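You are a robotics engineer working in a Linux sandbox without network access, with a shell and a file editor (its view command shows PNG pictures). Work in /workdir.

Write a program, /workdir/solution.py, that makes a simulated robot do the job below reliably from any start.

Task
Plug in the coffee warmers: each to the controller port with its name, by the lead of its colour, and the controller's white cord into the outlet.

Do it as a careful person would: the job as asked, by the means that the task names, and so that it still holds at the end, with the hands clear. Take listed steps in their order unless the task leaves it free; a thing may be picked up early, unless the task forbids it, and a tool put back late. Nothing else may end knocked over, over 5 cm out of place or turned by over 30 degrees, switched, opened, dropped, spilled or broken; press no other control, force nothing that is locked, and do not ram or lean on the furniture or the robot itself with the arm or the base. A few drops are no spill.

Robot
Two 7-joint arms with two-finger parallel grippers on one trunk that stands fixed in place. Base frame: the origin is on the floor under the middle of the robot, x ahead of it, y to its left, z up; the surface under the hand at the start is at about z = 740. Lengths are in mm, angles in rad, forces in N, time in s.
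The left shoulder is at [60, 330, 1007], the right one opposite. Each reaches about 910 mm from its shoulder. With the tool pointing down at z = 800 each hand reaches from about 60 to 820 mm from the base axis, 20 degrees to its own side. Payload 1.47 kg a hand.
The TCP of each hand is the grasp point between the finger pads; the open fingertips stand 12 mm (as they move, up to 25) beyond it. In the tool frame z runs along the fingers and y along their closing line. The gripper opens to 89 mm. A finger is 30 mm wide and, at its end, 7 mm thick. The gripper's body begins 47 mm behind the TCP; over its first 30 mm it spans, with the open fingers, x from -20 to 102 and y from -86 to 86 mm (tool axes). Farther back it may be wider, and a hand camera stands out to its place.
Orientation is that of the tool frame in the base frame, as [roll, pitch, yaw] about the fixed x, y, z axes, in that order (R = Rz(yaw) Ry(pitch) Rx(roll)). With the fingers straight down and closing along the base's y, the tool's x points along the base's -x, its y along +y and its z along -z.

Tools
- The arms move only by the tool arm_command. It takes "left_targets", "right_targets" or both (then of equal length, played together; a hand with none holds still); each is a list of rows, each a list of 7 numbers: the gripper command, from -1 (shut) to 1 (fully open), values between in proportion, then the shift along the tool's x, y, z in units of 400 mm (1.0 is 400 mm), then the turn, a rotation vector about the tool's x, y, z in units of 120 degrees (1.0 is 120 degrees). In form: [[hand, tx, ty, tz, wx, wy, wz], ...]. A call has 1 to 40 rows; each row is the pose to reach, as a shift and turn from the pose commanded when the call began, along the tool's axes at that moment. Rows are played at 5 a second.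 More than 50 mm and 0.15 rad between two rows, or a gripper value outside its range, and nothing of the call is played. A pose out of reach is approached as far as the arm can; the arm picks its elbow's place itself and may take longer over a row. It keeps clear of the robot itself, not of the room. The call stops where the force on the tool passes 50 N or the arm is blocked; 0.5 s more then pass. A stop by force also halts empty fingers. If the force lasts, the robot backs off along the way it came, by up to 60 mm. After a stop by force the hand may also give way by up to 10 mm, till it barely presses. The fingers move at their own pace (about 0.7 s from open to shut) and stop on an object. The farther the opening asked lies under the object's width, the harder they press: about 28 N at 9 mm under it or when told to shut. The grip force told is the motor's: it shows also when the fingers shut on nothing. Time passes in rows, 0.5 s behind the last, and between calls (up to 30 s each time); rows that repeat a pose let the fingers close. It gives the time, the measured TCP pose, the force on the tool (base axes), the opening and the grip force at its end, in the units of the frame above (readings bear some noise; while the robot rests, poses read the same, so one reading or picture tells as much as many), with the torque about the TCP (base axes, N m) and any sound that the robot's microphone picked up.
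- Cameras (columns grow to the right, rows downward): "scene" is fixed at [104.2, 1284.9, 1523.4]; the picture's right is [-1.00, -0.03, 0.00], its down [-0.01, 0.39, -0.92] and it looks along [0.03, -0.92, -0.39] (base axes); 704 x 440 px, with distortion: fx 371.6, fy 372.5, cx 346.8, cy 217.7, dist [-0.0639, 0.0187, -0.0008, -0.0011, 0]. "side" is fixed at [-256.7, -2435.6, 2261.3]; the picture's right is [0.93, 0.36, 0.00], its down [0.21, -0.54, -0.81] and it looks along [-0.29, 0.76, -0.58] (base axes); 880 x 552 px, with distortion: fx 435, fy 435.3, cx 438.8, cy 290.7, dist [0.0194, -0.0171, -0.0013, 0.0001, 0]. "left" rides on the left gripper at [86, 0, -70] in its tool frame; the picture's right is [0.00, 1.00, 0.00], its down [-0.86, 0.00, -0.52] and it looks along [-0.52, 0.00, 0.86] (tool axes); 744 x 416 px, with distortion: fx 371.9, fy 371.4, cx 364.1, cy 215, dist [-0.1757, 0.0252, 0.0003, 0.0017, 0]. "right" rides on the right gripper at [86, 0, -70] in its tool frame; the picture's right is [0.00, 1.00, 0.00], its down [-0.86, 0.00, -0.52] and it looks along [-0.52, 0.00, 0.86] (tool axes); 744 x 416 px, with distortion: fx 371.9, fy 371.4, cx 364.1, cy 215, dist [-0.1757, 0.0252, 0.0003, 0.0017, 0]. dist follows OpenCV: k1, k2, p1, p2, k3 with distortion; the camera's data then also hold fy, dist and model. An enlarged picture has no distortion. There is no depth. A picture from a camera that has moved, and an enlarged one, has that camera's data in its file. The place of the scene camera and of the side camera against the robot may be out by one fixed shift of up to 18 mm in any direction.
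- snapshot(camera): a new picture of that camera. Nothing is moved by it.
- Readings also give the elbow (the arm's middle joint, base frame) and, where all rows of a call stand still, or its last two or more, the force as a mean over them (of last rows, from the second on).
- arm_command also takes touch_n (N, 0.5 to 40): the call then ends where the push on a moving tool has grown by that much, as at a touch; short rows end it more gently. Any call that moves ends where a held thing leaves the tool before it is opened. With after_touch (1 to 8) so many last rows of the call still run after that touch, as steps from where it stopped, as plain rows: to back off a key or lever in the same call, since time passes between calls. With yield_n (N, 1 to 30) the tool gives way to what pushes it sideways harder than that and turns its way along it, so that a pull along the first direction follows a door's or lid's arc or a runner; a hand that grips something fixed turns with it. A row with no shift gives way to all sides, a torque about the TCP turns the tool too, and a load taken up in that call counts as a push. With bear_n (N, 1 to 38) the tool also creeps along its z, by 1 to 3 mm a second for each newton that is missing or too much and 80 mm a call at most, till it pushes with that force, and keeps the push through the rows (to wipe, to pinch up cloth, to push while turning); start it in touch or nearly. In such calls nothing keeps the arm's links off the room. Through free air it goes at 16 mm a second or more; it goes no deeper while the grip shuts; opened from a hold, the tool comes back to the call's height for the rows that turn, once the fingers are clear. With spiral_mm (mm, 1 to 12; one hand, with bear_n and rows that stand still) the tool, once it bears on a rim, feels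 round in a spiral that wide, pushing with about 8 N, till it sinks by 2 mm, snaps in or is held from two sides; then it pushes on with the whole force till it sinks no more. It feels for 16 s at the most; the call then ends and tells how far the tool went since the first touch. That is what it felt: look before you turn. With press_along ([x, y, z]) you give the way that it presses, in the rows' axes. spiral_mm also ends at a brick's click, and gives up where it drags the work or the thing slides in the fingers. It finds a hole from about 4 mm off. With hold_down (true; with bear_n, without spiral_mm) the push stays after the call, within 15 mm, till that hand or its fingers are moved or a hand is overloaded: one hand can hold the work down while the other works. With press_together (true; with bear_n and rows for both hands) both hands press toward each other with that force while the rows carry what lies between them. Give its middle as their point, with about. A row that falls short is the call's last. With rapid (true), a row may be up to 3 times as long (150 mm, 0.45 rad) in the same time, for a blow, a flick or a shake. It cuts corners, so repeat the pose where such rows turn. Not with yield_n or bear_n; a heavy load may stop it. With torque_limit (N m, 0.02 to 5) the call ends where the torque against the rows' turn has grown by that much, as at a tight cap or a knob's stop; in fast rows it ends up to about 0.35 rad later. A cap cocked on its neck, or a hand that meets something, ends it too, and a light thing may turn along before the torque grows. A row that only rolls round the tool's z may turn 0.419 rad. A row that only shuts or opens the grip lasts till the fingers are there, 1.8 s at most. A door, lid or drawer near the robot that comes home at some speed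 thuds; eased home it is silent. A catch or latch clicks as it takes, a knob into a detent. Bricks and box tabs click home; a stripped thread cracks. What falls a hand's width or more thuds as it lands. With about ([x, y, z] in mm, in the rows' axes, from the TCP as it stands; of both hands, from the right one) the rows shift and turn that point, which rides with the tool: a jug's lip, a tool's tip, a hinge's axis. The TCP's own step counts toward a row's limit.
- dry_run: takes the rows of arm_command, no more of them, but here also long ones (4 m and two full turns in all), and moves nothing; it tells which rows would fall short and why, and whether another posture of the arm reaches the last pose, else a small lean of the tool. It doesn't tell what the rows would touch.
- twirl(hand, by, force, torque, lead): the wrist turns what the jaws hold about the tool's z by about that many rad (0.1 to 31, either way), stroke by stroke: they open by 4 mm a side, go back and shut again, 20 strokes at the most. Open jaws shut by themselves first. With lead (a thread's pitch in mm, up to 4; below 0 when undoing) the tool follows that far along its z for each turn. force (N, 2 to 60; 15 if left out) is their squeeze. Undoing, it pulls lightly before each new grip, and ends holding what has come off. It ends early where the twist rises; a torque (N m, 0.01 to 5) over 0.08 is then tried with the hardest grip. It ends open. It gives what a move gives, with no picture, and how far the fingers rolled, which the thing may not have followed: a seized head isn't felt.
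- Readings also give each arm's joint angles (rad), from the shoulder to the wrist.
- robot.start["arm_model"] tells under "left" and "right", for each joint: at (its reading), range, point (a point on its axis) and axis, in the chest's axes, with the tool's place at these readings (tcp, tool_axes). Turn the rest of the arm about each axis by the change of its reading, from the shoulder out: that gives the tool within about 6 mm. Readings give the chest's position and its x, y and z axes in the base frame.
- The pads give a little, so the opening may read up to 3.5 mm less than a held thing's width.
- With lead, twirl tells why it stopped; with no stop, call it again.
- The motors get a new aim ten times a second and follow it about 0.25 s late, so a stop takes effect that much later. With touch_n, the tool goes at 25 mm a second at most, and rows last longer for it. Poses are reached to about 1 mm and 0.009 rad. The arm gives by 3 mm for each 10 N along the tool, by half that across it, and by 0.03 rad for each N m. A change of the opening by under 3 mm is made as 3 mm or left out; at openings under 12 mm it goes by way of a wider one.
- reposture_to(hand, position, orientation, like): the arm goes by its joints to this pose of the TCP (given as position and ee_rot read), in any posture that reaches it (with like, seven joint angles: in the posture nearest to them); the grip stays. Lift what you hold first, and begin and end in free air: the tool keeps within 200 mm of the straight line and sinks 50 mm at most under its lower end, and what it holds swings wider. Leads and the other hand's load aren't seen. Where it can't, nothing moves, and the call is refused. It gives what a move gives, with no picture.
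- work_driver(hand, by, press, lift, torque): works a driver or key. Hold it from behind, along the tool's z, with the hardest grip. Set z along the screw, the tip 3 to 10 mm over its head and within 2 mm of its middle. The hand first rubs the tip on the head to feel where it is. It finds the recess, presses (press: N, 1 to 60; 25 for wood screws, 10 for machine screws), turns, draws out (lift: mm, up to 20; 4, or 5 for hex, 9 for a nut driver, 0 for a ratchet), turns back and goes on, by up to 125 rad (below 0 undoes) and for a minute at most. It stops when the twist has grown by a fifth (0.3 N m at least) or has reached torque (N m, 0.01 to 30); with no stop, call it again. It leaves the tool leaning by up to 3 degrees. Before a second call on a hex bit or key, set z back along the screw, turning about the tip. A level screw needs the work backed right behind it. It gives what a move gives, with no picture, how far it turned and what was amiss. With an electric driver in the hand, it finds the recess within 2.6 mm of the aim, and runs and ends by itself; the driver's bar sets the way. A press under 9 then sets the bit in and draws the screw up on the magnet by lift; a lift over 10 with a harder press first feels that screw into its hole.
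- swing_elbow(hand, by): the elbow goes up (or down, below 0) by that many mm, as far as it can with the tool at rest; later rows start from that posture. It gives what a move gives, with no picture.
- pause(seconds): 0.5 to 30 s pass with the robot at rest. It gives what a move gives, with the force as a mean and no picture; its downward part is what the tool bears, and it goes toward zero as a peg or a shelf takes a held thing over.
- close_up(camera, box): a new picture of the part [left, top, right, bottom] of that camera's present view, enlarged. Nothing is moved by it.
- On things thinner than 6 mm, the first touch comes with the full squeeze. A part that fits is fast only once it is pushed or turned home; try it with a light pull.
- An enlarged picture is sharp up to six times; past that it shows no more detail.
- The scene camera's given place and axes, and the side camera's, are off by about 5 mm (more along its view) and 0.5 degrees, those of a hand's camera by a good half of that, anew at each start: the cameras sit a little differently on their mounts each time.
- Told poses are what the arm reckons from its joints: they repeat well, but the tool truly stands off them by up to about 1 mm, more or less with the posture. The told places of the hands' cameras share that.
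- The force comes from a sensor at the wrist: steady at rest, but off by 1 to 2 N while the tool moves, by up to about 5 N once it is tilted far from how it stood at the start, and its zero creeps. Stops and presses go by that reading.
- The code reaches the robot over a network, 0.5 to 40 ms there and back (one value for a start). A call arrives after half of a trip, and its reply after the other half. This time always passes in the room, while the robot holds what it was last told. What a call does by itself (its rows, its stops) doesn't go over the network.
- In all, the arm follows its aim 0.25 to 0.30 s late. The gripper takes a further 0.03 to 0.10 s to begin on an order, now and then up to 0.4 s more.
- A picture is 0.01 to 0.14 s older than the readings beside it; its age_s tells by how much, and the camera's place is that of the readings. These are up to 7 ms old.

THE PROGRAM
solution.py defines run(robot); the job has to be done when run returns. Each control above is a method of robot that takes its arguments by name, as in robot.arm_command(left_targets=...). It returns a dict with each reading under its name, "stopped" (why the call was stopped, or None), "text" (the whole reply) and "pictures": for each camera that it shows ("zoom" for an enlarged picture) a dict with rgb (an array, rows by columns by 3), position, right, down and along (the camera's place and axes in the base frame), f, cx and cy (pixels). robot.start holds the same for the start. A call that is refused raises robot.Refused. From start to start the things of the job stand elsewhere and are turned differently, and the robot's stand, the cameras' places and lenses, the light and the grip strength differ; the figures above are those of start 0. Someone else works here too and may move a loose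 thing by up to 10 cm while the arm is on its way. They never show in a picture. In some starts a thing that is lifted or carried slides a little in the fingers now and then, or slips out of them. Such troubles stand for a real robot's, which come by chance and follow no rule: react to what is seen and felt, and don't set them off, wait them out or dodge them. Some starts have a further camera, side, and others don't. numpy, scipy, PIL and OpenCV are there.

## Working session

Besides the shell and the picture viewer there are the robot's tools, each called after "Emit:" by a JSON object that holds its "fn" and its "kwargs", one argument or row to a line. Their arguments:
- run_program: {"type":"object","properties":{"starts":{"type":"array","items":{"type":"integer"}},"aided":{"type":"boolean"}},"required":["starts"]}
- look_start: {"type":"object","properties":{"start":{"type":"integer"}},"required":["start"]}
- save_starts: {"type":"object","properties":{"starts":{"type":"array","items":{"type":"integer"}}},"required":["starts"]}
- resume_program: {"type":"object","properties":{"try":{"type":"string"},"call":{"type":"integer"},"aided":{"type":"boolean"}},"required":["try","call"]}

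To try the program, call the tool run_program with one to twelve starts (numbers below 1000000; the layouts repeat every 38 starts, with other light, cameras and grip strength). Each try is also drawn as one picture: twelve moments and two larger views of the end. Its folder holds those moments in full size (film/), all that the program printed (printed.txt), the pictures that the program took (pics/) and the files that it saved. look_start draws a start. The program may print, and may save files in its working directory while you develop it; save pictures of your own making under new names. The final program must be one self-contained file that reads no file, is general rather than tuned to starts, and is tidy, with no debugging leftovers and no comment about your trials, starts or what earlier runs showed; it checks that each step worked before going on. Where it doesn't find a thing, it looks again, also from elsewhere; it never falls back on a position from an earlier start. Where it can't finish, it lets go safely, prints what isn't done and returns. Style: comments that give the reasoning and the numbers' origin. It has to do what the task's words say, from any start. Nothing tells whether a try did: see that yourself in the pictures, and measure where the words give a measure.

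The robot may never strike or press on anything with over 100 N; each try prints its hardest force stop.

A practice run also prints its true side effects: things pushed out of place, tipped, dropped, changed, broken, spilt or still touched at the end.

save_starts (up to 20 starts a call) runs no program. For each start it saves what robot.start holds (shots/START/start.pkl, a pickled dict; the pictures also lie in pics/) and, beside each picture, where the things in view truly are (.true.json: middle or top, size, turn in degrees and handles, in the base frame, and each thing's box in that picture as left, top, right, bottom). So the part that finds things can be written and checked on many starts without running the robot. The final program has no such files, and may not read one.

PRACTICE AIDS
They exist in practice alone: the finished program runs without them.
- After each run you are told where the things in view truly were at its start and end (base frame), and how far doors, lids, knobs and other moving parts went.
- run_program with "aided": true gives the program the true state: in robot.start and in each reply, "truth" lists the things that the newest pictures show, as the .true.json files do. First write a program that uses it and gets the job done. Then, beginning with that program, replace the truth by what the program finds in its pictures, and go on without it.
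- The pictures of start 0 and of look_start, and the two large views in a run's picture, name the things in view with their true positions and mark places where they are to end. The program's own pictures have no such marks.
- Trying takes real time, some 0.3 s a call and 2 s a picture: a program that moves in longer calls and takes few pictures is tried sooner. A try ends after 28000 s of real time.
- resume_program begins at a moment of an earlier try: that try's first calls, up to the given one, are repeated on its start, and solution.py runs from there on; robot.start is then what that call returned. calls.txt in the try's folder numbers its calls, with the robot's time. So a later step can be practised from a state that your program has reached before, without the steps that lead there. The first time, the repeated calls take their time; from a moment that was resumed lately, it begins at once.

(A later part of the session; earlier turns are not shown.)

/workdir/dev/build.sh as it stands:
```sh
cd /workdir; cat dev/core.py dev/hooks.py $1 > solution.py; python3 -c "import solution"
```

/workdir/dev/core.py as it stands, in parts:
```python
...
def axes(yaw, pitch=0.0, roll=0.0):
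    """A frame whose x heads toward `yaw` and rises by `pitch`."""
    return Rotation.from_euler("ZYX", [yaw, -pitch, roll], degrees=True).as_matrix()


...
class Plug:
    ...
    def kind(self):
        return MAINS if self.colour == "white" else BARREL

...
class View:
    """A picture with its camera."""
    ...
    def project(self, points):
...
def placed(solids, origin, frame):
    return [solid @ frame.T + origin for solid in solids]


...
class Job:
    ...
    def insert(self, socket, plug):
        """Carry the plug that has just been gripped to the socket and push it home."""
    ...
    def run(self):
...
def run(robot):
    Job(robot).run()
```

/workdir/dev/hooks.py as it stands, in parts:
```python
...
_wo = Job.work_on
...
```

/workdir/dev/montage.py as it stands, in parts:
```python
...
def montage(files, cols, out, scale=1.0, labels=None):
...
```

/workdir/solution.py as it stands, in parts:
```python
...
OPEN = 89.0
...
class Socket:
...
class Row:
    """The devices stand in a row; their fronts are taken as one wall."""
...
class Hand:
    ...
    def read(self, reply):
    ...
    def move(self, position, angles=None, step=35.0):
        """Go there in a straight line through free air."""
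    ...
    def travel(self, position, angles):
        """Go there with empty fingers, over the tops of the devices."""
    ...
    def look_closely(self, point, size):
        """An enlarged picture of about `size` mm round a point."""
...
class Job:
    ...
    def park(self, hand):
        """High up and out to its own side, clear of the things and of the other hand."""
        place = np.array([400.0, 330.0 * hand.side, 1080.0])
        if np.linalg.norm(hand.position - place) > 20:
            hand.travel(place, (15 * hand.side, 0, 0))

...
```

```bash
cd /workdir && cat dev/hooks.py; cat dev/montage.py
```

```text
# ======================= DEV HOOKS =======================
import pickle as _pk, time as _tm, traceback as _tb
_run = run
_LOG = []
_STATE = {}
class _Proxy:
    def __init__(s, robot):
        s._r = robot; s.start = robot.start; s.Refused = robot.Refused
        _LOG.append(('start', {}, _pack(robot.start)))
    def __getattr__(s, name):
        f = getattr(s._r, name)
        def call(**kw):
            r = f(**kw); _LOG.append((name, kw, _pack(r)))
            if r.get('truth'): _STATE['truth'] = r['truth']
            if r.get('stopped') and 'touch_n' not in kw: print('    [stopped]', len(_LOG)-1, r['stopped'])
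            for l in r['text'].splitlines():
                if l.startswith('heard') and 'snap' not in l: print('    [', len(_LOG)-1, l, ']')
            return r
        return call
def _pack(r):
    d = dict(r); d['pictures'] = {}
    for k, p in r.get('pictures', {}).items():
        q = dict(p); q['rgb'] = cv2.imencode('.png', p['rgb'])[1]; d['pictures'][k] = q
    return d
def _truth(plug):
    ts = [t for t in _STATE.get('truth', []) if 'plug' in t['name'] and plug.colour in t['name']]
    c = plug.point(-15.75 if plug.colour != 'white' else -12)
    if not ts: return ''
    t = min(ts, key=lambda t: np.linalg.norm(c - t['centre']))
    return f"err {np.round(c - t['centre'], 1)} true tilt {t['tilt']} yaw {t['yaw']}"
_fp = fit_plug
def fit_plug(view, plug, frame, spread, *a):
    p, met = _fp(view, plug, frame, spread, *a)
    print(f'    [fit {len(_LOG)-1}] {np.round(p.front,1)} yaw {p.yaw:.1f} pitch {p.pitch:.1f} met {met:.2f}', _truth(p))
    return p, met
_sv = Job.survey
def _survey(s):
    _sv(s)
    print('[cal]', np.round(s.left.camera_shift, 1), np.round(s.right.camera_shift, 1), 'row', np.round(s.row.origin, 1), round(s.row.yaw, 2), 'call', len(_LOG)-1)
    print('[sockets]', ' '.join(f'{k.colour[0]}{k.device[0]}{np.round(k.place,1)}' for k in s.sockets))
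Job.survey = _survey
_td = Job.touch_down
def _touch(s, hand, p, a):
    h = _td(s, hand, p, a); print(f'    [touch {len(_LOG)-1}] {h:.1f} angles {np.round(a,1)}'); return h
Job.touch_down = _touch
_wo = Job.work_on
def _work(s, k):
    print(f'[call {len(_LOG)-1}]', end=' '); return _wo(s, k)
Job.work_on = _work
def run(robot):
    np.set_printoptions(suppress=True); t = _tm.process_time()
    try: _run(_Proxy(robot))
    except Exception: print(_tb.format_exc())
    finally:
        _pk.dump(_LOG, open('log.pkl', 'wb')); print('[cpu]', round(_tm.process_time() - t), 'pics', sum(len(l[2]['pictures']) for l in _LOG))
import sys, cv2, numpy as np
def montage(files, cols, out, scale=1.0, labels=None):
    ims=[cv2.imread(f) if isinstance(f,str) else f for f in files]
    ims=[cv2.resize(i,None,fx=scale,fy=scale,interpolation=cv2.INTER_AREA if scale<1 else cv2.INTER_CUBIC) for i in ims]
    h=max(i.shape[0] for i in ims); w=max(i.shape[1] for i in ims)
    rows=(len(ims)+cols-1)//cols
    M=np.zeros((rows*h,cols*w,3),np.uint8)
    for k,i in enumerate(ims):
        r,c=divmod(k,cols); M[r*h:r*h+i.shape[0],c*w:c*w+i.shape[1]]=i
        lab=labels[k] if labels else (files[k][-40:] if isinstance(files[k],str) else '')
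        cv2.putText(M,lab,(c*w+4,r*h+14),0,0.45,(0,0,0),3);cv2.putText(M,lab,(c*w+4,r*h+14),0,0.45,(0,255,255),1)
    cv2.imwrite(out,M)
if __name__=='__main__':
    montage(sys.argv[4:],int(sys.argv[2]),sys.argv[1],float(sys.argv[3]))
```

Emit:
{"fn": "run_program", "kwargs": {
  "starts": [0],
  "aided": true
}}

```text
start 0: the program ran to its end; ended at 835 s after 530 calls; force stops 1, the hardest at 53 N; side effects: none; picture: runs/007_start0/film.png
truly, at the start (base frame, mm): green lead middle [573.0, 193.0, 743.0]; green plug middle [573.0, 507.0, 746.0], turned -6.0 degrees; green plug middle [573.0, -121.0, 746.0], turned -172.0 degrees; orange lead middle [445.0, 160.0, 743.0]; orange plug middle [473.0, 474.0, 746.0], turned -20.0 degrees; orange plug middle [419.0, -155.0, 746.0], turned 177.0 degrees; blue lead middle [626.0, 155.0, 743.0]; blue plug middle [647.0, 466.0, 746.0], turned -12.0 degrees; blue plug middle [607.0, -156.0, 746.0], turned 180.0 degrees; white mains cord middle [625.0, -221.0, 746.0]; white mains plug middle [608.0, -289.0, 754.0], turned -86.0 degrees
truly, at the end (base frame, mm): green lead middle [540.0, 222.0, 749.0]; green plug middle [613.0, 477.0, 746.0], turned -66.0 degrees; green plug middle [684.0, 8.0, 780.0], turned 144.0 degrees; orange lead middle [559.0, 94.0, 758.0]; orange plug middle [684.0, 315.0, 780.0], turned 10.0 degrees; orange plug middle [684.0, -128.0, 780.0], turned -57.0 degrees; blue lead middle [554.0, 97.0, 754.0]; blue plug middle [684.0, 155.0, 779.0], turned 58.0 degrees; blue plug middle [684.0, -60.0, 780.0], turned -2.0 degrees; white mains cord middle [625.0, -210.0, 746.0]; white mains plug middle [607.0, -274.0, 754.0], turned -90.0 degrees; red knob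 middle [535.0, -485.0, 754.0], turned -90.0 degrees; black chute middle [555.0, -565.0, 759.0], turned -90.0 degrees; catch pan middle [647.0, -425.0, 751.0], turned -90.0 degrees
h 34.3 depth 18.6 
    push 34.9 depth 20.2 
    push 36.1 depth 21.6 
    push 35.6 depth 24.3 
    push 36.3 depth 26.4 
    push 36.4 depth 28.3 
    push 36.8 depth 30.8 
    push 41.3 depth 32.1 
    [stopped] 435 stopped in row 3 (right hand): the force on the tool passed its limit at 53 N (the readings are from after the stop); the commanded pose is now the measured one
    push 5.3 depth 32.1 
    push 10.5 depth 32.1 
    [fit 441] [ 609.8 -274.8  821.9] yaw 0.2 pitch -10.0 met 0.32 err [13.   0.1  4.9] true tilt 94 yaw -90.0
  setback: the white plug is not in the fingers as it should be
[call 444] the outlet: white plug at [ 605. -276.], heading -4
    [fit 450] [ 601.7 -276.9  754.3] yaw -3.5 pitch 0.6 met 0.99 err [-1.3  0.8  0.2] true tilt 90 yaw -94.0
    [touch 453] -0.7 angles [-3.5  0.   0. ]
    [fit 458] [ 627.  -273.3  815.5] yaw 0.1 pitch 8.7 met 0.34 err [10.1  0.7  0.7] true tilt 94 yaw -90.0
  setback: the white plug is not in the fingers as it should be
[call 461] the outlet: white plug at [ 621. -272.], heading 2
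    [fit 467] [ 617.8 -273.6  754.5] yaw 1.3 pitch 0.2 met 0.96 err [-1.2  1.1  0.4] true tilt 90 yaw -89.0
    [touch 470] -0.8 angles [ 1.3  0.  -0. ]
    [fit 475] [ 621.1 -273.3  817.2] yaw -1.3 pitch -0.8 met 0.52 err [3.1 2.  3.4] true tilt 90 yaw -90.0
    held at [-26.    1.1   8.4] pitch -0.7
    push 0.2 depth 5.8 
    push 4.1 depth 6.0 
    push 11.2 depth 6.2 
    push 16.6 depth 6.3 
    push 23.7 depth 6.4 
    push 26.7 depth 6.7 
    push 29.6 depth 7.4 
    push 31.1 depth 8.9 
    push 32.8 depth 9.9 
    push 30.2 depth 12.2 
    push 33.4 depth 13.0 
    push 32.8 depth 14.7 
    push 32.1 depth 16.2 
    push 31.6 depth 17.6 
    push 31.4 depth 18.7 
    push 30.0 depth 20.1 
    push 29.3 depth 21.8 
    push 28.7 depth 23.7 
    push 36.9 depth 28.9 
    push 40.8 depth 29.4 
    [fit 508] [ 616.1 -274.9  818.7] yaw 0.6 pitch -1.1 met 0.21 err [21.1  1.   3.9] true tilt 130 yaw -90.0
  setback: the white plug is not in the fingers as it should be
[call 511] the outlet: white plug at [ 611. -271.], heading -2
    [fit 517] [ 607.5 -271.7  754.6] yaw -2.0 pitch 1.3 met 1.00 err [-1.4  0.7  0.3] true tilt 90 yaw -92.0
    [touch 520] -0.7 angles [-2.  0.  0.]
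    [fit 525] [ 626.7 -273.   816.7] yaw 0.1 pitch 13.1 met 0.31 err [ 8.  1. -0.] true tilt 90 yaw -90.0
  setback: the white plug is not in the fingers as it should be
not done: the warmer's REGULAR port
not done: the outlet
[cpu] 15 pics 86
```

```bash
cd /workdir && grep -v "^    push" runs/007_start0/printed.txt | cut -c1-220 | head -120
```

```text
[cal] [ 1.4  1.  -2.6] [ 3.8  1.9 -0.3] row [697.3 128.  741. ] 0.01 call 36
[sockets] oc[ 697.2 -127.   780.8] ow[697.1 315.4 781.5] gc[697.9   8.5 780.5] gw[697.3 475.1 781.4] bc[697.  -59.2 780.7] bw[697.1 155.  781.3] wo[ 696.7 -273.8  809.7]
[call 36] the controller's REGULAR port: green plug at [ 572. -134.], heading -89
    [fit 42] [ 572.4 -135.6  745.6] yaw -89.7 pitch -1.9 met 1.00 err [-0.7  1.1  0.1] true tilt 90 yaw -172.0
    [touch 46] -0.1 angles [-89.7   0.    0. ]
    [fit 51] [631.7   8.9 804.5] yaw -0.1 pitch 8.5 met 0.61 err [ 3.1 -0.1 -4.8] true tilt 90 yaw 116.0
    held at [-26.4  -0.1  21.9] pitch 8.3
  plugged in
[call 65]   setback: the right hand fell short of [677.   9. 905.]
[call 66] the controller's HOT WATER port: blue plug at [ 605. -168.], heading -92
    [fit 72] [ 605.6 -170.7  745.6] yaw -93.2 pitch -1.1 met 0.97 err [-0.5  1.  -0.1] true tilt 90 yaw 180.0
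    [touch 79] -0.1 angles [-94.   0.   0.]
[call 86] the controller's HOT WATER port: blue plug at [ 563. -140.], heading -92
    [fit 92] [ 561.6 -143.   745.6] yaw -93.2 pitch -1.2 met 1.00 err [-1.5  0.7 -0.1] true tilt 90 yaw 177.0
    [touch 95] 0.2 angles [-93.2   0.    0. ]
    [fit 100] [630.1 -59.5 803.8] yaw -0.1 pitch 6.2 met 0.64 err [ 2.5  0.5 -3.9] true tilt 90 yaw -61.0
    held at [-25.6   0.2  21.3] pitch 6.4
  plugged in
[call 111] the controller's DECAF port: orange plug at [ 416. -168.], heading -94
    [fit 117] [ 417.1 -170.   745.5] yaw -94.4 pitch -0.8 met 1.00 err [-0.7  0.7 -0.3] true tilt 90 yaw 177.0
    [touch 121] -0.2 angles [-94.4   0.    0. ]
    [fit 126] [ 630.3 -126.4  803.9] yaw 0.3 pitch 7.3 met 0.70 err [ 2.7  0.5 -4.1] true tilt 90 yaw -124.0
    held at [-24.8  -0.2  21.4] pitch 6.8
  plugged in
[call 140] the warmer's HOT WATER port: blue plug at [646. 480.], heading 85
    [fit 147] [647.9 481.2 746.1] yaw 86.1 pitch -0.8 met 0.95 err [-0.1 -0.5  0.3] true tilt 90 yaw 176.0
    [touch 149] -0.9 angles [ 86.1   0.  -15. ]
    [fit 154] [625.4 154.1 804.4] yaw -0.0 pitch -5.5 met 0.58 err [-3.2  0.1  1.9] true tilt 90 yaw 88.0
    held at [-19.9   0.7  21.5] pitch -5.6
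  plugged in
[call 170] the warmer's DECAF port: orange plug at [470. 418.], heading 88
    [fit 176] [472.5 418.4 746. ] yaw 86.8 pitch -0.8 met 1.00 err [ 0.6 -1.3  0.2] true tilt 90 yaw 176.0
    [touch 179] -0.0 angles [86.8  0.  -0. ]
    [fit 184] [627.6 315.9 805.9] yaw 0.2 pitch -1.8 met 0.59 err [-0.1 -0.2 -0.6] true tilt 90 yaw 19.0
    held at [-21.8   0.3  19.6] pitch -1.8
  plugged in
[call 196] the warmer's REGULAR port: green plug at [571. 521.], heading 89
    [fit 202] [573.  521.9 745.4] yaw 90.6 pitch -0.7 met 1.00 err [ 0.2 -0.8 -0.5] true tilt 90 yaw -180.0
    [touch 204] -0.0 angles [90.6  0.  -0. ]
    [fit 209] [628.8 475.  805. ] yaw 0.3 pitch 1.3 met 0.41 err [ 1.1 -0.1 -2.3] true tilt 90 yaw -103.0
  setback: the green plug is not in the fingers as it should be
[call 212] the warmer's REGULAR port: green plug at [626. 483.], heading 27
    [fit 218] [627.8 482.7 745.2] yaw 27.9 pitch -0.9 met 1.00 err [-0.1 -0.6 -0.6] true tilt 90 yaw 120.0
    [touch 222] -0.2 angles [27.9  0.  -0. ]
    [fit 227] [630.3 475.4 804.7] yaw 0.0 pitch 2.4 met 0.39 err [ 1.5  0.4 -2.9] true tilt 90 yaw 73.0
  setback: the green plug is not in the fingers as it should be
[call 230] the warmer's REGULAR port: green plug at [627. 484.], heading 26
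    [fit 236] [627.8 484.4 745.2] yaw 27.8 pitch -0.6 met 1.00 err [-1.2  0.  -0.7] true tilt 90 yaw 121.0
    [touch 238] -0.2 angles [27.8  0.  -0. ]
    [fit 243] [629.1 475.4 805.1] yaw 0.4 pitch 0.3 met 0.40 err [ 0.4  0.3 -2. ] true tilt 90 yaw -129.0
  setback: the green plug is not in the fingers as it should be
[call 246] the warmer's REGULAR port: green plug at [626. 482.], heading 24
    [fit 252] [628.2 482.5 745.2] yaw 24.9 pitch -0.7 met 1.00 err [-0.1 -0.2 -0.6] true tilt 90 yaw 119.0
    [touch 254] -0.3 angles [24.9  0.  -0. ]
    [fit 259] [628.8 474.7 805.8] yaw -0.1 pitch 1.2 met 0.41 err [ 1.1  0.7 -1.5] true tilt 90 yaw -96.0
  setback: the green plug is not in the fingers as it should be
[call 262] the warmer's REGULAR port: green plug at [627. 481.], heading 22
    [fit 268] [628.2 481.2 745.1] yaw 23.9 pitch -0.5 met 1.00 err [-0.2 -0.1 -0.7] true tilt 90 yaw 118.0
    [touch 271] 0.1 angles [23.9  0.  -0. ]
    [fit 276] [629.4 476.  804.8] yaw 0.2 pitch 1.3 met 0.42 err [ 0.7 -0.1 -1.6] true tilt 90 yaw -89.0
  setback: the green plug is not in the fingers as it should be
[call 279] the warmer's REGULAR port: green plug at [628. 482.], heading 23
    [fit 285] [629.3 482.5 745.1] yaw 24.3 pitch 0.1 met 1.00 err [-0.  -0.  -0.9] true tilt 90 yaw -67.0
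    [touch 287] -0.1 angles [24.3  0.  -0. ]
    [fit 292] [628.8 474.9 804.7] yaw -0.0 pitch 1.2 met 0.39 err [ 1.1  0.9 -1.6] true tilt 90 yaw -82.0
  setback: the green plug is not in the fingers as it should be
[call 295] the warmer's REGULAR port: green plug at [626. 481.], heading 23
    [fit 301] [627.8 481.3 745.2] yaw 23.7 pitch -0.4 met 1.00 err [-0.6 -0.  -0.7] true tilt 90 yaw -68.0
    [touch 303] -0.1 angles [23.7  0.  -0. ]
    [fit 308] [628.9 476.  804.6] yaw -0.0 pitch 0.9 met 0.38 err [ 1.2 -0.  -1.6] true tilt 90 yaw -58.0
  setback: the green plug is not in the fingers as it should be
[call 311] the warmer's REGULAR port: green plug at [627. 482.], heading 23
    [fit 317] [628.  482.4 745.2] yaw 23.9 pitch -1.1 met 1.00 err [-0.4  0.1 -0.5] true tilt 90 yaw -66.0
    [touch 321] -0.2 angles [23.9  0.  -0. ]
    [fit 326] [629.1 476.3 804.7] yaw -0.4 pitch 2.1 met 0.37 err [ 1.4  0.4 -2.9] true tilt 90 yaw 38.0
  setback: the green plug is not in the fingers as it should be
[call 329] the outlet: white plug at [ 623. -286.], heading 4
    [fit 336] [ 618.7 -287.3  754.7] yaw 4.6 pitch 0.1 met 0.97 err [-1.2  0.8  0.7] true tilt 90 yaw -86.0
    [touch 340] -0.6 angles [ 4.6  0.  -0. ]
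    [fit 345] [ 629.8 -274.6  814. ] yaw 0.5 pitch 5.9 met 0.28 err [10.8  1.3 -1.2] true tilt 90 yaw -90.0
  setback: the white plug is not in the fingers as it should be
[call 348] the outlet: white plug at [ 620. -273.], heading 1
    [fit 354] [ 617.3 -274.3  754.6] yaw 1.1 pitch 0.9 met 1.00 err [-0.7  0.5  0.4] true tilt 90 yaw -89.0
    [touch 356] -0.6 angles [ 1.1  0.  -0. ]
    [fit 361] [ 630.2 -273.1  812.7] yaw 0.2 pitch 1.5 met 0.35 err [12.2  0.8 -1.6] true tilt 90 yaw -90.0
  setback: the white plug is not in the fingers as it should be
[call 364] the outlet: white plug at [ 620. -271.], heading 1
    [fit 370] [ 616.4 -273.1  754.2] yaw 0.6 pitch 1.1 met 1.00 err [-0.6  0.8 -0. ] true tilt 90 yaw -90.0
    [touch 374] -0.7 angles [ 0.6  0.  -0. ]
    [fit 379] [ 628.5 -273.1  814. ] yaw 0.1 pitch 5.0 met 0.27 err [10.6  0.9 -1. ] true tilt 90 yaw -90.0
  setback: the white plug is not in the fingers as it should be
[call 382] the outlet: white plug at [ 621. -271.], heading 2
    [fit 388] [ 617.4 -273.1  754.4] yaw 1.0 pitch 0.8 met 0.99 err [-0.6  0.7  0.3] true tilt 90 yaw -89.0
    [touch 390] -0.6 angles [ 1.  0. -0.]
    [fit 395] [ 632.  -273.7  812.8] yaw -0.5 pitch 8.6 met 0.26 err [14.2  0.4 -3. ] true tilt 90 yaw -90.0
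  setback: the white plug is not in the fingers as it should be
[call 398] the outlet: white plug at [ 621. -273.], heading 1
    [fit 404] [ 617.  -273.9  754.5] yaw 0.5 pitch 1.1 met 1.00 err [-1.   0.   0.2] true tilt 90 yaw -90.0
    [touch 408] -0.6 angles [ 0.5  0.  -0. ]
    [fit 413] [ 621.6 -273.2  816.7] yaw -0.9 pitch -0.5 met 0.53 err [3.6 2.  3.8] true tilt 91 yaw -90.0
    held at [-25.6   0.9   8.3] pitch -0.8
    [stopped] 435 stopped in row 3 (right hand): the force on the tool passed its limit at 53 N (the readings are from after the stop); the commanded pose is now the measured one
    [fit 441] [ 609.8 -274.8  821.9] yaw 0.2 pitch -10.0 met 0.32 err [13.   0.1  4.9] true tilt 94 yaw -90.0
  setback: the white plug is not in the fingers as it should be
[call 444] the outlet: white plug at [ 605. -276.], heading -4
    [fit 450] [ 601.7 -276.9  754.3] yaw -3.5 pitch 0.6 met 0.99 err [-1.3  0.8  0.2] true tilt 90 yaw -94.0
    [touch 453] -0.7 angles [-3.5  0.   0. ]
    [fit 458] [ 627.  -273.3  815.5] yaw 0.1 pitch 8.7 met 0.34 err [10.1  0.7  0.7] true tilt 94 yaw -90.0
  setback: the white plug is not in the fingers as it should be
[call 461] the outlet: white plug at [ 621. -272.], heading 2
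    [fit 467] [ 617.8 -273.6  754.5] yaw 1.3 pitch 0.2 met 0.96 err [-1.2  1.1  0.4] true tilt 90 yaw -89.0
    [touch 470] -0.8 angles [ 1.3  0.  -0. ]
    [fit 475] [ 621.1 -273.3  817.2] yaw -1.3 pitch -0.8 met 0.52 err [3.1 2.  3.4] true tilt 90 yaw -90.0
    held at [-26.    1.1   8.4] pitch -0.7
    [fit 508] [ 616.1 -274.9  818.7] yaw 0.6 pitch -1.1 met 0.21 err [21.1  1.   3.9] true tilt 130 yaw -90.0
  setback: the white plug is not in the fingers as it should be
[call 511] the outlet: white plug at [ 611. -271.], heading -2
    [fit 517] [ 607.5 -271.7  754.6] yaw -2.0 pitch 1.3 met 1.00 err [-1.4  0.7  0.3] true tilt 90 yaw -92.0
    [touch 520] -0.7 angles [-2.  0.  0.]
    [fit 525] [ 626.7 -273.   816.7] yaw 0.1 pitch 13.1 met 0.31 err [ 8.  1. -0.] true tilt 90 yaw -90.0
```

View /workdir/runs/007_start0/film.png

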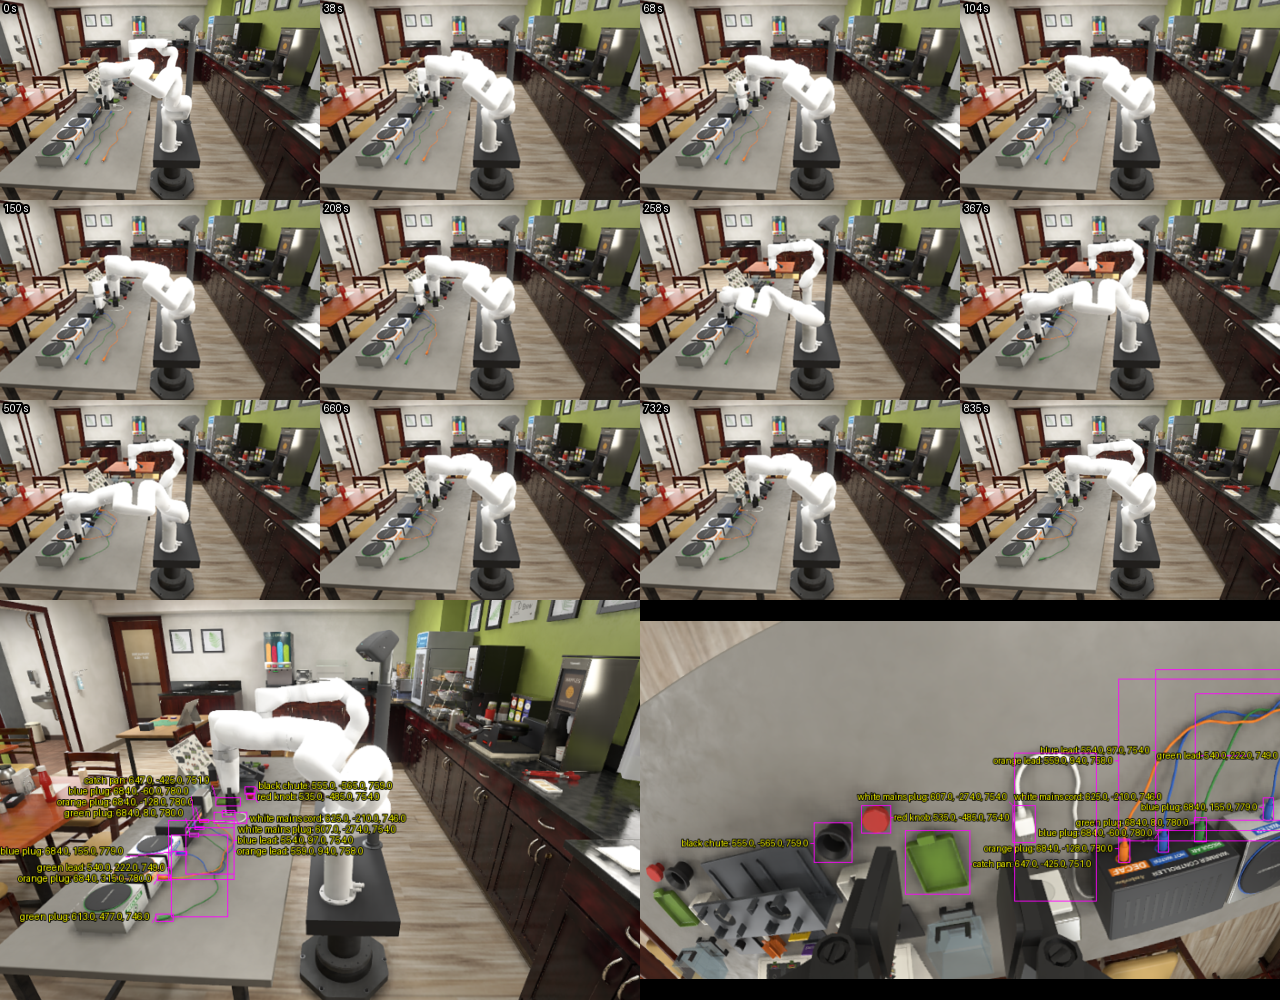

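```bash
cd /workdir && cat > dev/an.py <<'EOF'
import sys, pickle, cv2, numpy as np
sys.path.insert(0,'/workdir/dev')
from core import *
import core
from montage import montage
np.set_printoptions(suppress=True, precision=2, linewidth=200)
def load(run):
    import glob
    f=glob.glob(f'/workdir/runs/{run}*/log.pkl')[0] if not run.endswith('.pkl') else run
    return pickle.load(open(f,'rb'))
def pic(log,i):
    k,p=next(iter(log[i][2]['pictures'].items()))
    q=dict(p); q['rgb']=cv2.imdecode(p['rgb'],1); return q
def pose(log,i,name):
    while f'{name}_position' not in log[i][2]: i-=1
    r=log[i][2]
    return np.array(r[f'{name}_position'],float), Rotation.from_euler('xyz',r[f'{name}_ee_rot']).as_matrix()
def camname(log,i): return log[i][1]['camera']
def bgr(view): return cv2.cvtColor(np.clip(view.rgb,0,255).astype(np.uint8),cv2.COLOR_RGB2BGR)
def draw(im,view,solids,col=(0,0,255)):
    for s in solids:
        h=cv2.convexHull(view.project(s).astype(np.float32))
        cv2.polylines(im,[np.int32(h*16)],True,col,1,cv2.LINE_AA,4)
def drawplug(im,view,p,col=(0,0,255)):
    draw(im,view,placed(p.kind.parts,p.front,axes(p.yaw,p.pitch)),col)
def truths(log,i,colour):
    return [t for t in log[i][2].get('truth',[]) if 'plug' in t['name'] and colour in t['name']]
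def show(log,ids,out,cols=3,scale=1.0):
    montage([cv2.cvtColor(pic(log,i)['rgb'],cv2.COLOR_RGB2BGR) for i in ids],cols,'/workdir/view/'+out,scale,[str(i) for i in ids])
EOF
cat > /tmp/a.py <<'EOF'
from an import *
L=load('007')
sh={'left':np.array([1.4,1,-2.6]),'right':np.array([3.8,1.9,-.3])}
ims=[]
for i,c,fr,yaw,pit in [(51,'green',[631.7,8.9,804.5],-.1,8.5),(100,'blue',[630.1,-59.5,803.8],0,6.2),(154,'blue',[625.4,154.1,804.4],0,-5.5),(209,'green',[628.8,475,805],.3,1.3),(345,'white',[629.8,-274.6,814],.5,5.9),(413,'white',[621.6,-273.2,816.7],-.9,-.5)]:
    n=camname(L,i); P,A=pose(L,i,n); v=View(pic(L,i),A@sh[n],np.ones(3)); im=bgr(v)
    drawplug(im,v,Plug(c,np.array(fr),yaw,pit))
    t=min(truths(L,i,c),key=lambda t:np.linalg.norm(t['centre']-P)); print(i,P,t['centre'],t.get('size'),im.shape)
    drawplug(im,v,Plug(c,np.array(t['centre'])+[15.75 if c!='white' else 12,0,0],0,0),(255,255,0))
    ims.append(im)
montage(ims,3,'/workdir/view/a.png',0.7)
EOF
cd dev && PYTHONPATH=/workdir/dev python3 /tmp/a.py
```

```text
Traceback (most recent call last):
  File "/tmp/a.py", line 1, in <module>
    from an import *
  File "/workdir/dev/an.py", line 1, in <module>
    import sys, pickle, cv2, numpy as np
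ModuleNotFoundError: No module named 'cv2'
```

View /workdir/view/a.png

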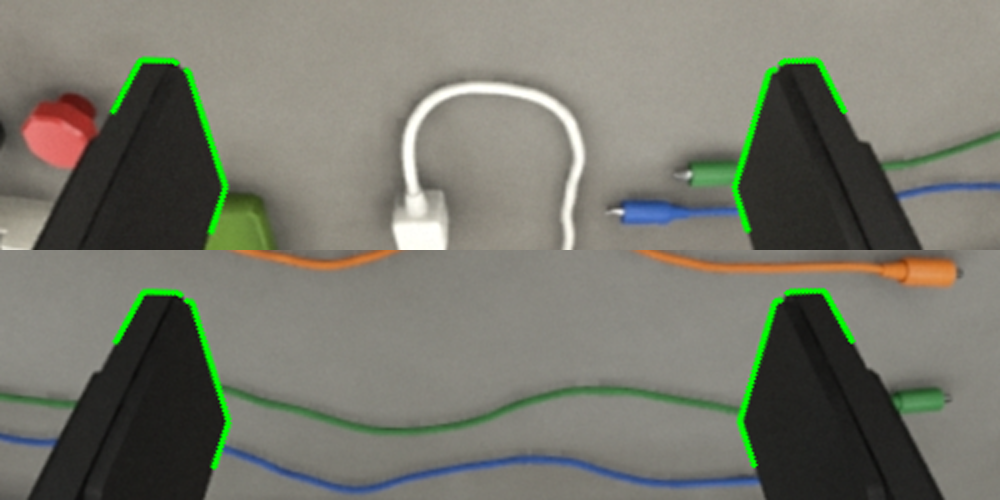

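```bash
cd /workdir && cat > dev/py <<'EOF'
#!/bin/sh
cd /workdir; PYTHONPATH=/workdir/dev:$PYTHONPATH exec python3 "$@"
EOF
chmod +x dev/py; dev/py /tmp/a.py
```

```text
51 [605.2   9.1 826.3] [613.0, 9.0, 807.0] [13.0, 13.0, 50.0] (417, 744, 3)
100 [604.6 -59.7 825.2] [612.0, -60.0, 806.0] [13.0, 13.0, 50.0] (417, 744, 3)
154 [605.5 153.5 825.8] [613.0, 154.0, 804.0] [13.0, 13.0, 50.0] (417, 744, 3)
209 [606.1 474.6 825.6] [612.0, 475.0, 807.0] [13.0, 13.0, 50.0] (417, 744, 3)
345 [ 595.8 -275.1  825.4] [607.0, -276.0, 814.0] [28.0, 28.0, 65.0] (417, 744, 3)
413 [ 596.  -274.2  824.8] [606.0, -275.0, 813.0] [28.0, 28.0, 65.0] (417, 744, 3)
```

View /workdir/view/a.png

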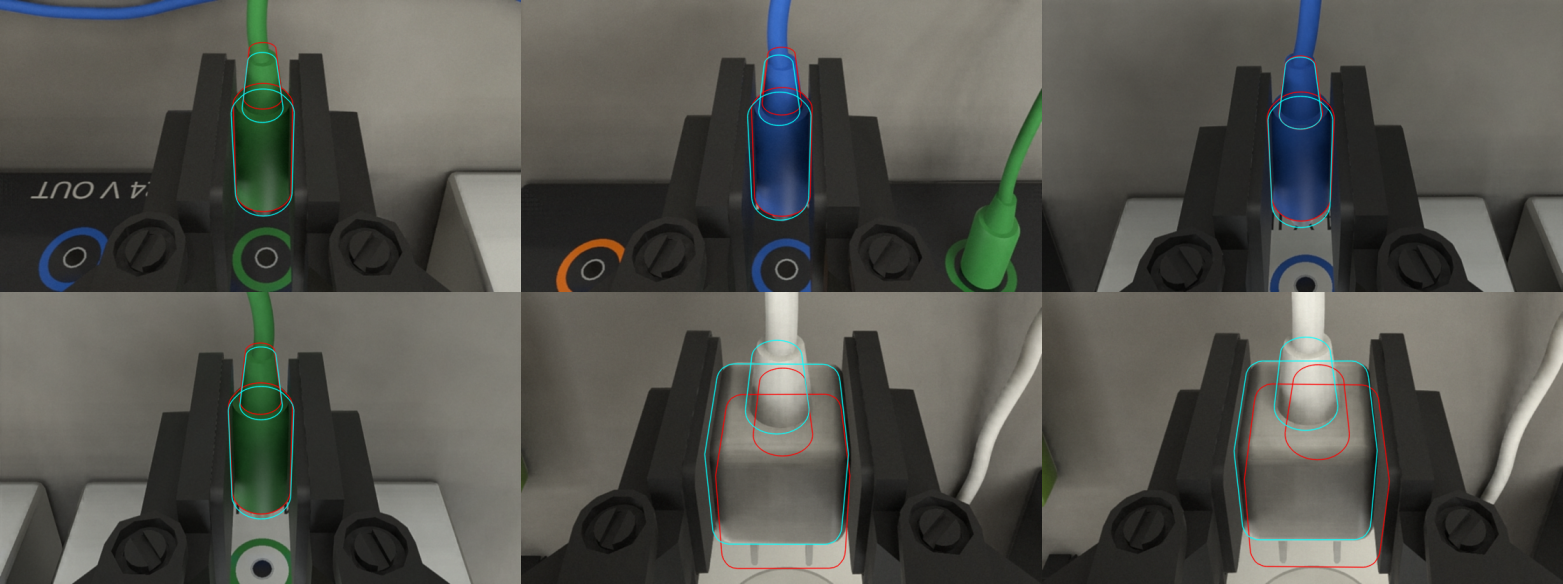

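```bash
cd /workdir && sed -n '325,332p' runs/007_start0/calls.txt | cut -c1-200; grep -n -B1 -A14 "plugged in" runs/007_start0/printed.txt | grep -A12 "held at" | head -5; grep -E "push|held at" runs/007_start0/printed.txt | head -70 | tr '\n' ';' | sed 's/    //g; s/held at/\nheld at/g'; sed -n 718,732p dev/core.py; ls runs/007_start0 | head
```

```text
325 522.9 s arm_command
326 522.9 s close_up
327 526.9 s arm_command
328 528.6 s arm_command
329 530.2 s arm_command
330 531.8 s arm_command
331 534.5 s arm_command
332 536.1 s arm_command
23-    held at [-25.6   0.2  21.3] pitch 6.4
24-    push -0.1 depth 6.5 
25-    push 2.3 depth 7.9 
26-    push 4.7 depth 9.6 
27-    push 8.6 depth 10.9 

held at [-26.4  -0.1  21.9] pitch 8.3;push -0.1 depth 6.4 ;push 2.5 depth 7.8 ;push 5.7 depth 9.4 ;push 8.7 depth 11.0 ;push 11.2 depth 13.1 ;push 12.4 depth 14.4 heard: snap;
held at [-25.6   0.2  21.3] pitch 6.4;push -0.1 depth 6.5 ;push 2.3 depth 7.9 ;push 4.7 depth 9.6 ;push 8.6 depth 10.9 ;push 12.1 depth 11.6 ;push 12.7 depth 14.7 heard: snap;
held at [-24.8  -0.2  21.4] pitch 6.8;push 0.9 depth 5.7 ;push 4.2 depth 7.3 ;push 7.3 depth 8.6 ;push 11.1 depth 9.8 ;push 15.5 depth 10.7 ;push 20.0 depth 11.2 ;push 17.9 depth 15.2 heard: snap;
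held at [-19.9   0.7  21.5] pitch -5.6;push 0.0 depth 3.2 ;push 4.2 depth 3.1 ;push 7.4 depth 4.2 ;push 12.6 depth 5.3 ;push 17.8 depth 5.9 ;push 22.7 depth 6.6 ;push 23.5 depth 8.4 ;push 24.0 depth 10.7 heard: snap;
held at [-21.8   0.3  19.6] pitch -1.8;push -0.1 depth 3.6 ;push 3.1 depth 4.0 ;push 6.0 depth 5.6 ;push 9.7 depth 6.9 ;push 14.3 depth 8.2 ;push 10.7 depth 11.6 heard: snap;
held at [-25.6   0.9   8.3] pitch -0.8;push 0.7 depth 6.6 ;push 5.8 depth 6.5 ;push 13.1 depth 6.6 ;push 18.3 depth 6.7 ;push 24.1 depth 7.3 ;push 4.4 depth 15.6 ;push 12.8 depth 16.3 ;push 19.3 depth 17.2 ;push 23.1 depth 17.5 ;push 27.5 depth 17.8 ;push 34.3 depth 18.6 ;push 34.9 depth 20.2 ;push 36.1 depth 21.6 ;push 35.6 depth 24.3 ;push 36.3 depth 26.4 ;push 36.4 depth 28.3 ;push 36.8 depth 30.8 ;push 41.3 depth 32.1 ;push 5.3 depth 32.1 ;push 10.5 depth 32.1 ;
held at [-26.1.1   8.4] pitch -0.7;push 0.2 depth 5.8 ;push 4.1 depth 6.0 ;push 11.2 depth 6.2 ;push 16.6 depth 6.3 ;push 23.7 depth 6.4 ;push 26.7 depth 6.7 ;push 29.6 depth 7.4 ;push 31.1 depth 8.9 ;push 32.8 depth 9.9 ;push 30.2 depth 12.2 ;            plugs = {socket: plug for socket, plug in plugs.items() if plug}
            if plugs:
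                return plan, plugs
        return plan, {}

    # Picking up

    def stance(self, hand, middle, yaw, opening, most_lean):
        """Tool angles for gripping across `yaw` at a point of the table, or None.

        By the devices the knuckles need room, so the hand leans away from them
        as little as will do.  It keeps 3 mm clear.
        """
        yaw = hand.wrist_yaw(middle, yaw)
        if yaw is None:
calls.txt
film
film.png
log.pkl
pics
printed.txt
solution.py
```

```bash
cd /workdir && cat > /tmp/a.py <<'EOF'
from an import *
L=load('007')
print([(i,l[0]) for i,l in enumerate(L[:37]) if l[2]['pictures']])
print(L[0][2].keys()); print(L[329][2].keys()); print(L[329][2]['text'])
ids=[i for i,l in enumerate(L[:37]) if l[0]=='close_up']
show(L,[ids[0],ids[3],ids[-1],34],'a.png',2,1.0)
EOF
dev/py /tmp/a.py
```

```text
[(0, 'start'), (2, 'snapshot'), (4, 'snapshot'), (7, 'snapshot'), (9, 'snapshot'), (12, 'snapshot'), (14, 'snapshot'), (17, 'close_up'), (19, 'close_up'), (21, 'close_up'), (26, 'close_up'), (28, 'close_up'), (30, 'close_up'), (33, 'snapshot'), (36, 'close_up')]
dict_keys(['stopped', 'text', 'time_s', 'left_position', 'left_ee_rot', 'left_ft_force', 'left_wrist_torque', 'left_grip_width', 'left_finger_force', 'left_joint angles', 'left_elbow', 'right_position', 'right_ee_rot', 'right_ft_force', 'right_wrist_torque', 'right_grip_width', 'right_finger_force', 'right_joint angles', 'right_elbow', 'chest position', 'chest axes', 'truth', 'pictures', 'arm_model'])
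dict_keys(['stopped', 'text', 'time_s', 'left_position', 'left_ee_rot', 'left_ft_force', 'left_wrist_torque', 'left_grip_width', 'left_finger_force', 'left_joint angles', 'left_elbow', 'right_position', 'right_ee_rot', 'right_ft_force', 'right_wrist_torque', 'right_grip_width', 'right_finger_force', 'right_joint angles', 'right_elbow', "left joints allow a turn about the tool's z of", 'chest position', 'chest axes', 'truth', 'pictures'])
time_s: 530.2
left_position: [604.8, 476.5, 795.0]
left_ee_rot: [3.138, 0.004, 3.136]
left_ft_force: [-0.3, 0.3, 0.3]
left_wrist_torque: [-0.05, -0.06, -0.01]
left_grip_width: 24.8
left_finger_force: 0.0
left_joint angles: [1.97, -0.972, -1.986, 1.772, -1.005, 1.115, -2.812]
left_elbow: [203.1, 545.1, 1153.8]
right_position: [398.9, -329.3, 1079.0]
right_ee_rot: [3.136, 0.007, 2.878]
right_ft_force: [0.4, -0.8, 0.0]
right_wrist_torque: [0.12, 0.03, 0.02]
right_grip_width: 24.8
right_finger_force: 0.1
right_joint angles: [-0.475, -0.52, 0.356, 2.171, 0.18, 1.457, -3.06]
right_elbow: [-23.1, -267.0, 1286.1]
left joints allow a turn about the tool's z of: [0.349, -6.283]
chest position: [0.1, -0.0, 1007.0]
chest axes: [[1.0, 0.0, 0.0], [0.0, 1.0, 0.0], [0.0, 0.0, 1.0]]Traceback (most recent call last):
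  File "/tmp/a.py", line 6, in <module>
    show(L,[ids[0],ids[3],ids[-1],34],'a.png',2,1.0)
    ~~~~^^^^^^^^^^^^^^^^^^^^^^^^^^^^^^^^^^^^^^^^^^^^
  File "/workdir/dev/an.py", line 29, in show
    montage([cv2.cvtColor(pic(log,i)['rgb'],cv2.COLOR_RGB2BGR) for i in ids],cols,'/workdir/view/'+out,scale,[str(i) for i in ids])
                          ~~~^^^^^^^
  File "/workdir/dev/an.py", line 12, in pic
    k,p=next(iter(log[i][2]['pictures'].items()))
        ~~~~^^^^^^^^^^^^^^^^^^^^^^^^^^^^^^^^^^^^^
StopIteration
```

```bash
cd /workdir && python3 - <<'EOF'
import re
s=open('dev/hooks.py').read()
s=s.replace('''def _work(s, k):
    print(f'[call {len(_LOG)-1}]', end=' '); return _wo(s, k)
''','''def _snap(s):
    return dict(row=(s.row.origin.tolist(), s.row.yaw),
        sockets=[(k.colour, k.device, k.place.tolist(), k.hand.name, k.filled) for k in s.sockets],
        hands={h.name: dict(camera_shift=h.camera_shift.tolist(), gains=np.array(h.gains, float).tolist(), opening=float(h.opening), angles=h.angles.tolist()) for h in (s.left, s.right)})
def _work(s, k):
    _STATES[_BASE[0] + len(_LOG)-1] = _snap(s)
    print(f'[call {_BASE[0] + len(_LOG)-1}]', end=' '); return _wo(s, k)
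''').replace("_STATE = {}\n","_STATE = {}\n_STATES = {}\n_BASE = [0]\n").replace("_pk.dump(_LOG, open('log.pkl', 'wb'));","_pk.dump(_LOG, open('log.pkl', 'wb')); _pk.dump(_STATES, open('states.pkl', 'wb'));")
open('dev/hooks.py','w').write(s)
EOF
cat > dev/resume.py <<'EOF'
"""usage: resume.py RUN CALL [extra.py] -> builds solution.py that goes on from that call"""
import sys, pickle, glob, os, numpy as np
run, call = sys.argv[1], int(sys.argv[2])
d = glob.glob(f'/workdir/runs/{run}*')[0]
st = pickle.load(open(d + '/states.pkl', 'rb'))
state = st[max([c for c in st if c <= call] or [min(st)])]
L = pickle.load(open(d + '/log.pkl', 'rb'))
s0 = L[0][2]
keep = dict(arm_model=s0['arm_model'], pics={k: dict(f=float(p['f']), cx=float(p['cx']), cy=float(p['cy'])) for k, p in s0['pictures'].items()},
            post={n: list(map(float, s0[f'{n}_joint angles'])) for n in ('left', 'right')})
def plain(o):
    if isinstance(o, dict): return {k: plain(v) for k, v in o.items()}
    if isinstance(o, (list, tuple, np.ndarray)): return [plain(v) for v in o]
    if isinstance(o, np.generic): return o.item()
    return o
txt = f'''
_RS = {plain(state)!r}
_RK = {plain(keep)!r}
_BASE[0] = {call}
_ji = Job.__init__
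def _init(s, robot):
    robot.start = dict(robot.start, arm_model=_RK['arm_model'], pictures={{k: dict(v, rgb=np.zeros((416, 744, 3), np.uint8)) for k, v in _RK['pics'].items()}})
    _ji(s, robot)
    for h in (s.left, s.right):
        for k, v in _RS['hands'][h.name].items(): setattr(h, k, np.array(v) if isinstance(v, list) else v)
        h.read(robot.start); h.posture = _RK['post'][h.name]
    s.row = Row(np.array(_RS['row'][0]), _RS['row'][1])
    s.sockets = [Socket(c, d, np.array(p), getattr(s, h), f) for c, d, p, h, f in _RS['sockets']]
Job.__init__ = _init
Job.survey = lambda s: None
'''
if len(sys.argv) > 3: txt += open(sys.argv[3]).read()
open('/tmp/_resume.py', 'w').write(txt)
os.system('sh /workdir/dev/build.sh /tmp/_resume.py')
print(os.path.basename(d), call)
EOF
python3 - <<'EOF'
import pickle
st={329:dict(row=([697.3,128.,741.],0.01),sockets=[('orange','controller',[697.2,-127,780.8],'right',True),('orange','warmer',[697.1,315.4,781.5],'left',True),('green','controller',[697.9,8.5,780.5],'right',True),('green','warmer',[697.3,475.1,781.4],'left',False),('blue','controller',[697,-59.2,780.7],'right',True),('blue','warmer',[697.1,155,781.3],'left',True),('white','outlet',[696.7,-273.8,809.7],'right',False)],
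 hands=dict(left=dict(camera_shift=[1.4,1,-2.6],gains=[1,1,1],opening=25.,angles=[0,0,0]),right=dict(camera_shift=[3.8,1.9,-.3],gains=[1,1,1],opening=25.,angles=[-15,0,0])))}
pickle.dump(st,open('/workdir/runs/007_start0/states.pkl','wb'))
EOF
cat > /tmp/x.py <<'EOF'
def _go(s):
    h=s.right; s.park(s.left); h.opening=OPEN
    o=s.sockets[-1].place
    for d,t in (([-65,0,50],0),([-65,0,90],0),([-110,0,20],0),([-65,40,50],0),([-65,-40,50],0),([-110,0,0],25)):
        h.travel(o+d,(0,t,0)) if d==[-65,0,50] else h.move(o+d,(0,t,0))
        h.look_closely(o,70); print(len(_LOG)-1,d)
    o=np.array([697.3,475.1,781.4]); s.park(h); h=s.left; h.opening=OPEN
    for d,t in (([-65,0,50],0),([-65,0,90],0),([-110,0,30],0),([-65,40,50],0),([-65,-40,50],0),([-110,0,30],25)):
        h.travel(o+d,(0,t,0)) if d==[-65,0,50] else h.move(o+d,(0,t,0))
        h.look_closely(o,50); print(len(_LOG)-1,d)
Job.run=_go
EOF
dev/py dev/resume.py 007 329 /tmp/x.py
```

```text
007_start0 329
```

Emit:
{"fn": "resume_program", "kwargs": {
  "try": "007_start0",
  "call": 329,
  "aided": true
}}

```text
start 0: the program ran to its end; ended at 560 s after 30 calls; force stops 0; side effects: none; picture: runs/008_start0/film.png
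truly, at the start (base frame, mm): green lead middle [573.0, 193.0, 743.0]; green plug middle [573.0, 507.0, 746.0], turned -6.0 degrees; green plug middle [573.0, -121.0, 746.0], turned -172.0 degrees; orange lead middle [445.0, 160.0, 743.0]; orange plug middle [473.0, 474.0, 746.0], turned -20.0 degrees; orange plug middle [419.0, -155.0, 746.0], turned 177.0 degrees; blue lead middle [626.0, 155.0, 743.0]; blue plug middle [647.0, 466.0, 746.0], turned -12.0 degrees; blue plug middle [607.0, -156.0, 746.0], turned 180.0 degrees; white mains cord middle [625.0, -221.0, 746.0]; white mains plug middle [608.0, -289.0, 754.0], turned -86.0 degrees
truly, at the end (base frame, mm): green lead middle [540.0, 222.0, 749.0]; green plug middle [613.0, 477.0, 746.0], turned -66.0 degrees; green plug middle [684.0, 8.0, 780.0], turned 144.0 degrees; orange lead middle [559.0, 94.0, 758.0]; orange plug middle [684.0, 315.0, 780.0], turned 10.0 degrees; orange plug middle [684.0, -128.0, 780.0], turned -57.0 degrees; blue lead middle [554.0, 97.0, 754.0]; blue plug middle [684.0, 155.0, 779.0], turned 58.0 degrees; blue plug middle [684.0, -60.0, 780.0], turned -2.0 degrees; white mains cord middle [625.0, -221.0, 746.0]; white mains plug middle [608.0, -289.0, 754.0], turned -86.0 degrees; red knob middle [535.0, -485.0, 754.0], turned -90.0 degrees; black chute middle [555.0, -565.0, 759.0], turned -90.0 degrees; catch pan middle [647.0, -425.0, 751.0], turned -90.0 degrees
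5 [-65, 0, 50]
7 [-65, 0, 90]
9 [-110, 0, 20]
11 [-65, 40, 50]
13 [-65, -40, 50]
15 [-110, 0, 0]
20 [-65, 0, 50]
22 [-65, 0, 90]
24 [-110, 0, 30]
26 [-65, 40, 50]
28 [-65, -40, 50]
30 [-110, 0, 30]
[cpu] 1 pics 12
```

```bash
cd /workdir && ls runs && cat > /tmp/a.py <<'EOF'
from an import *
L=load('008')
show(L,[5,7,9,11,13,15,20,22,24,26,28,30],'a.png',4,0.55)
print(pic(L,5)['rgb'].shape)
EOF
dev/py /tmp/a.py
```

```text
002_start0
003_start0
004_start0
005_start0
006_start0
007_start0
008_start0
(417, 744, 3)
```

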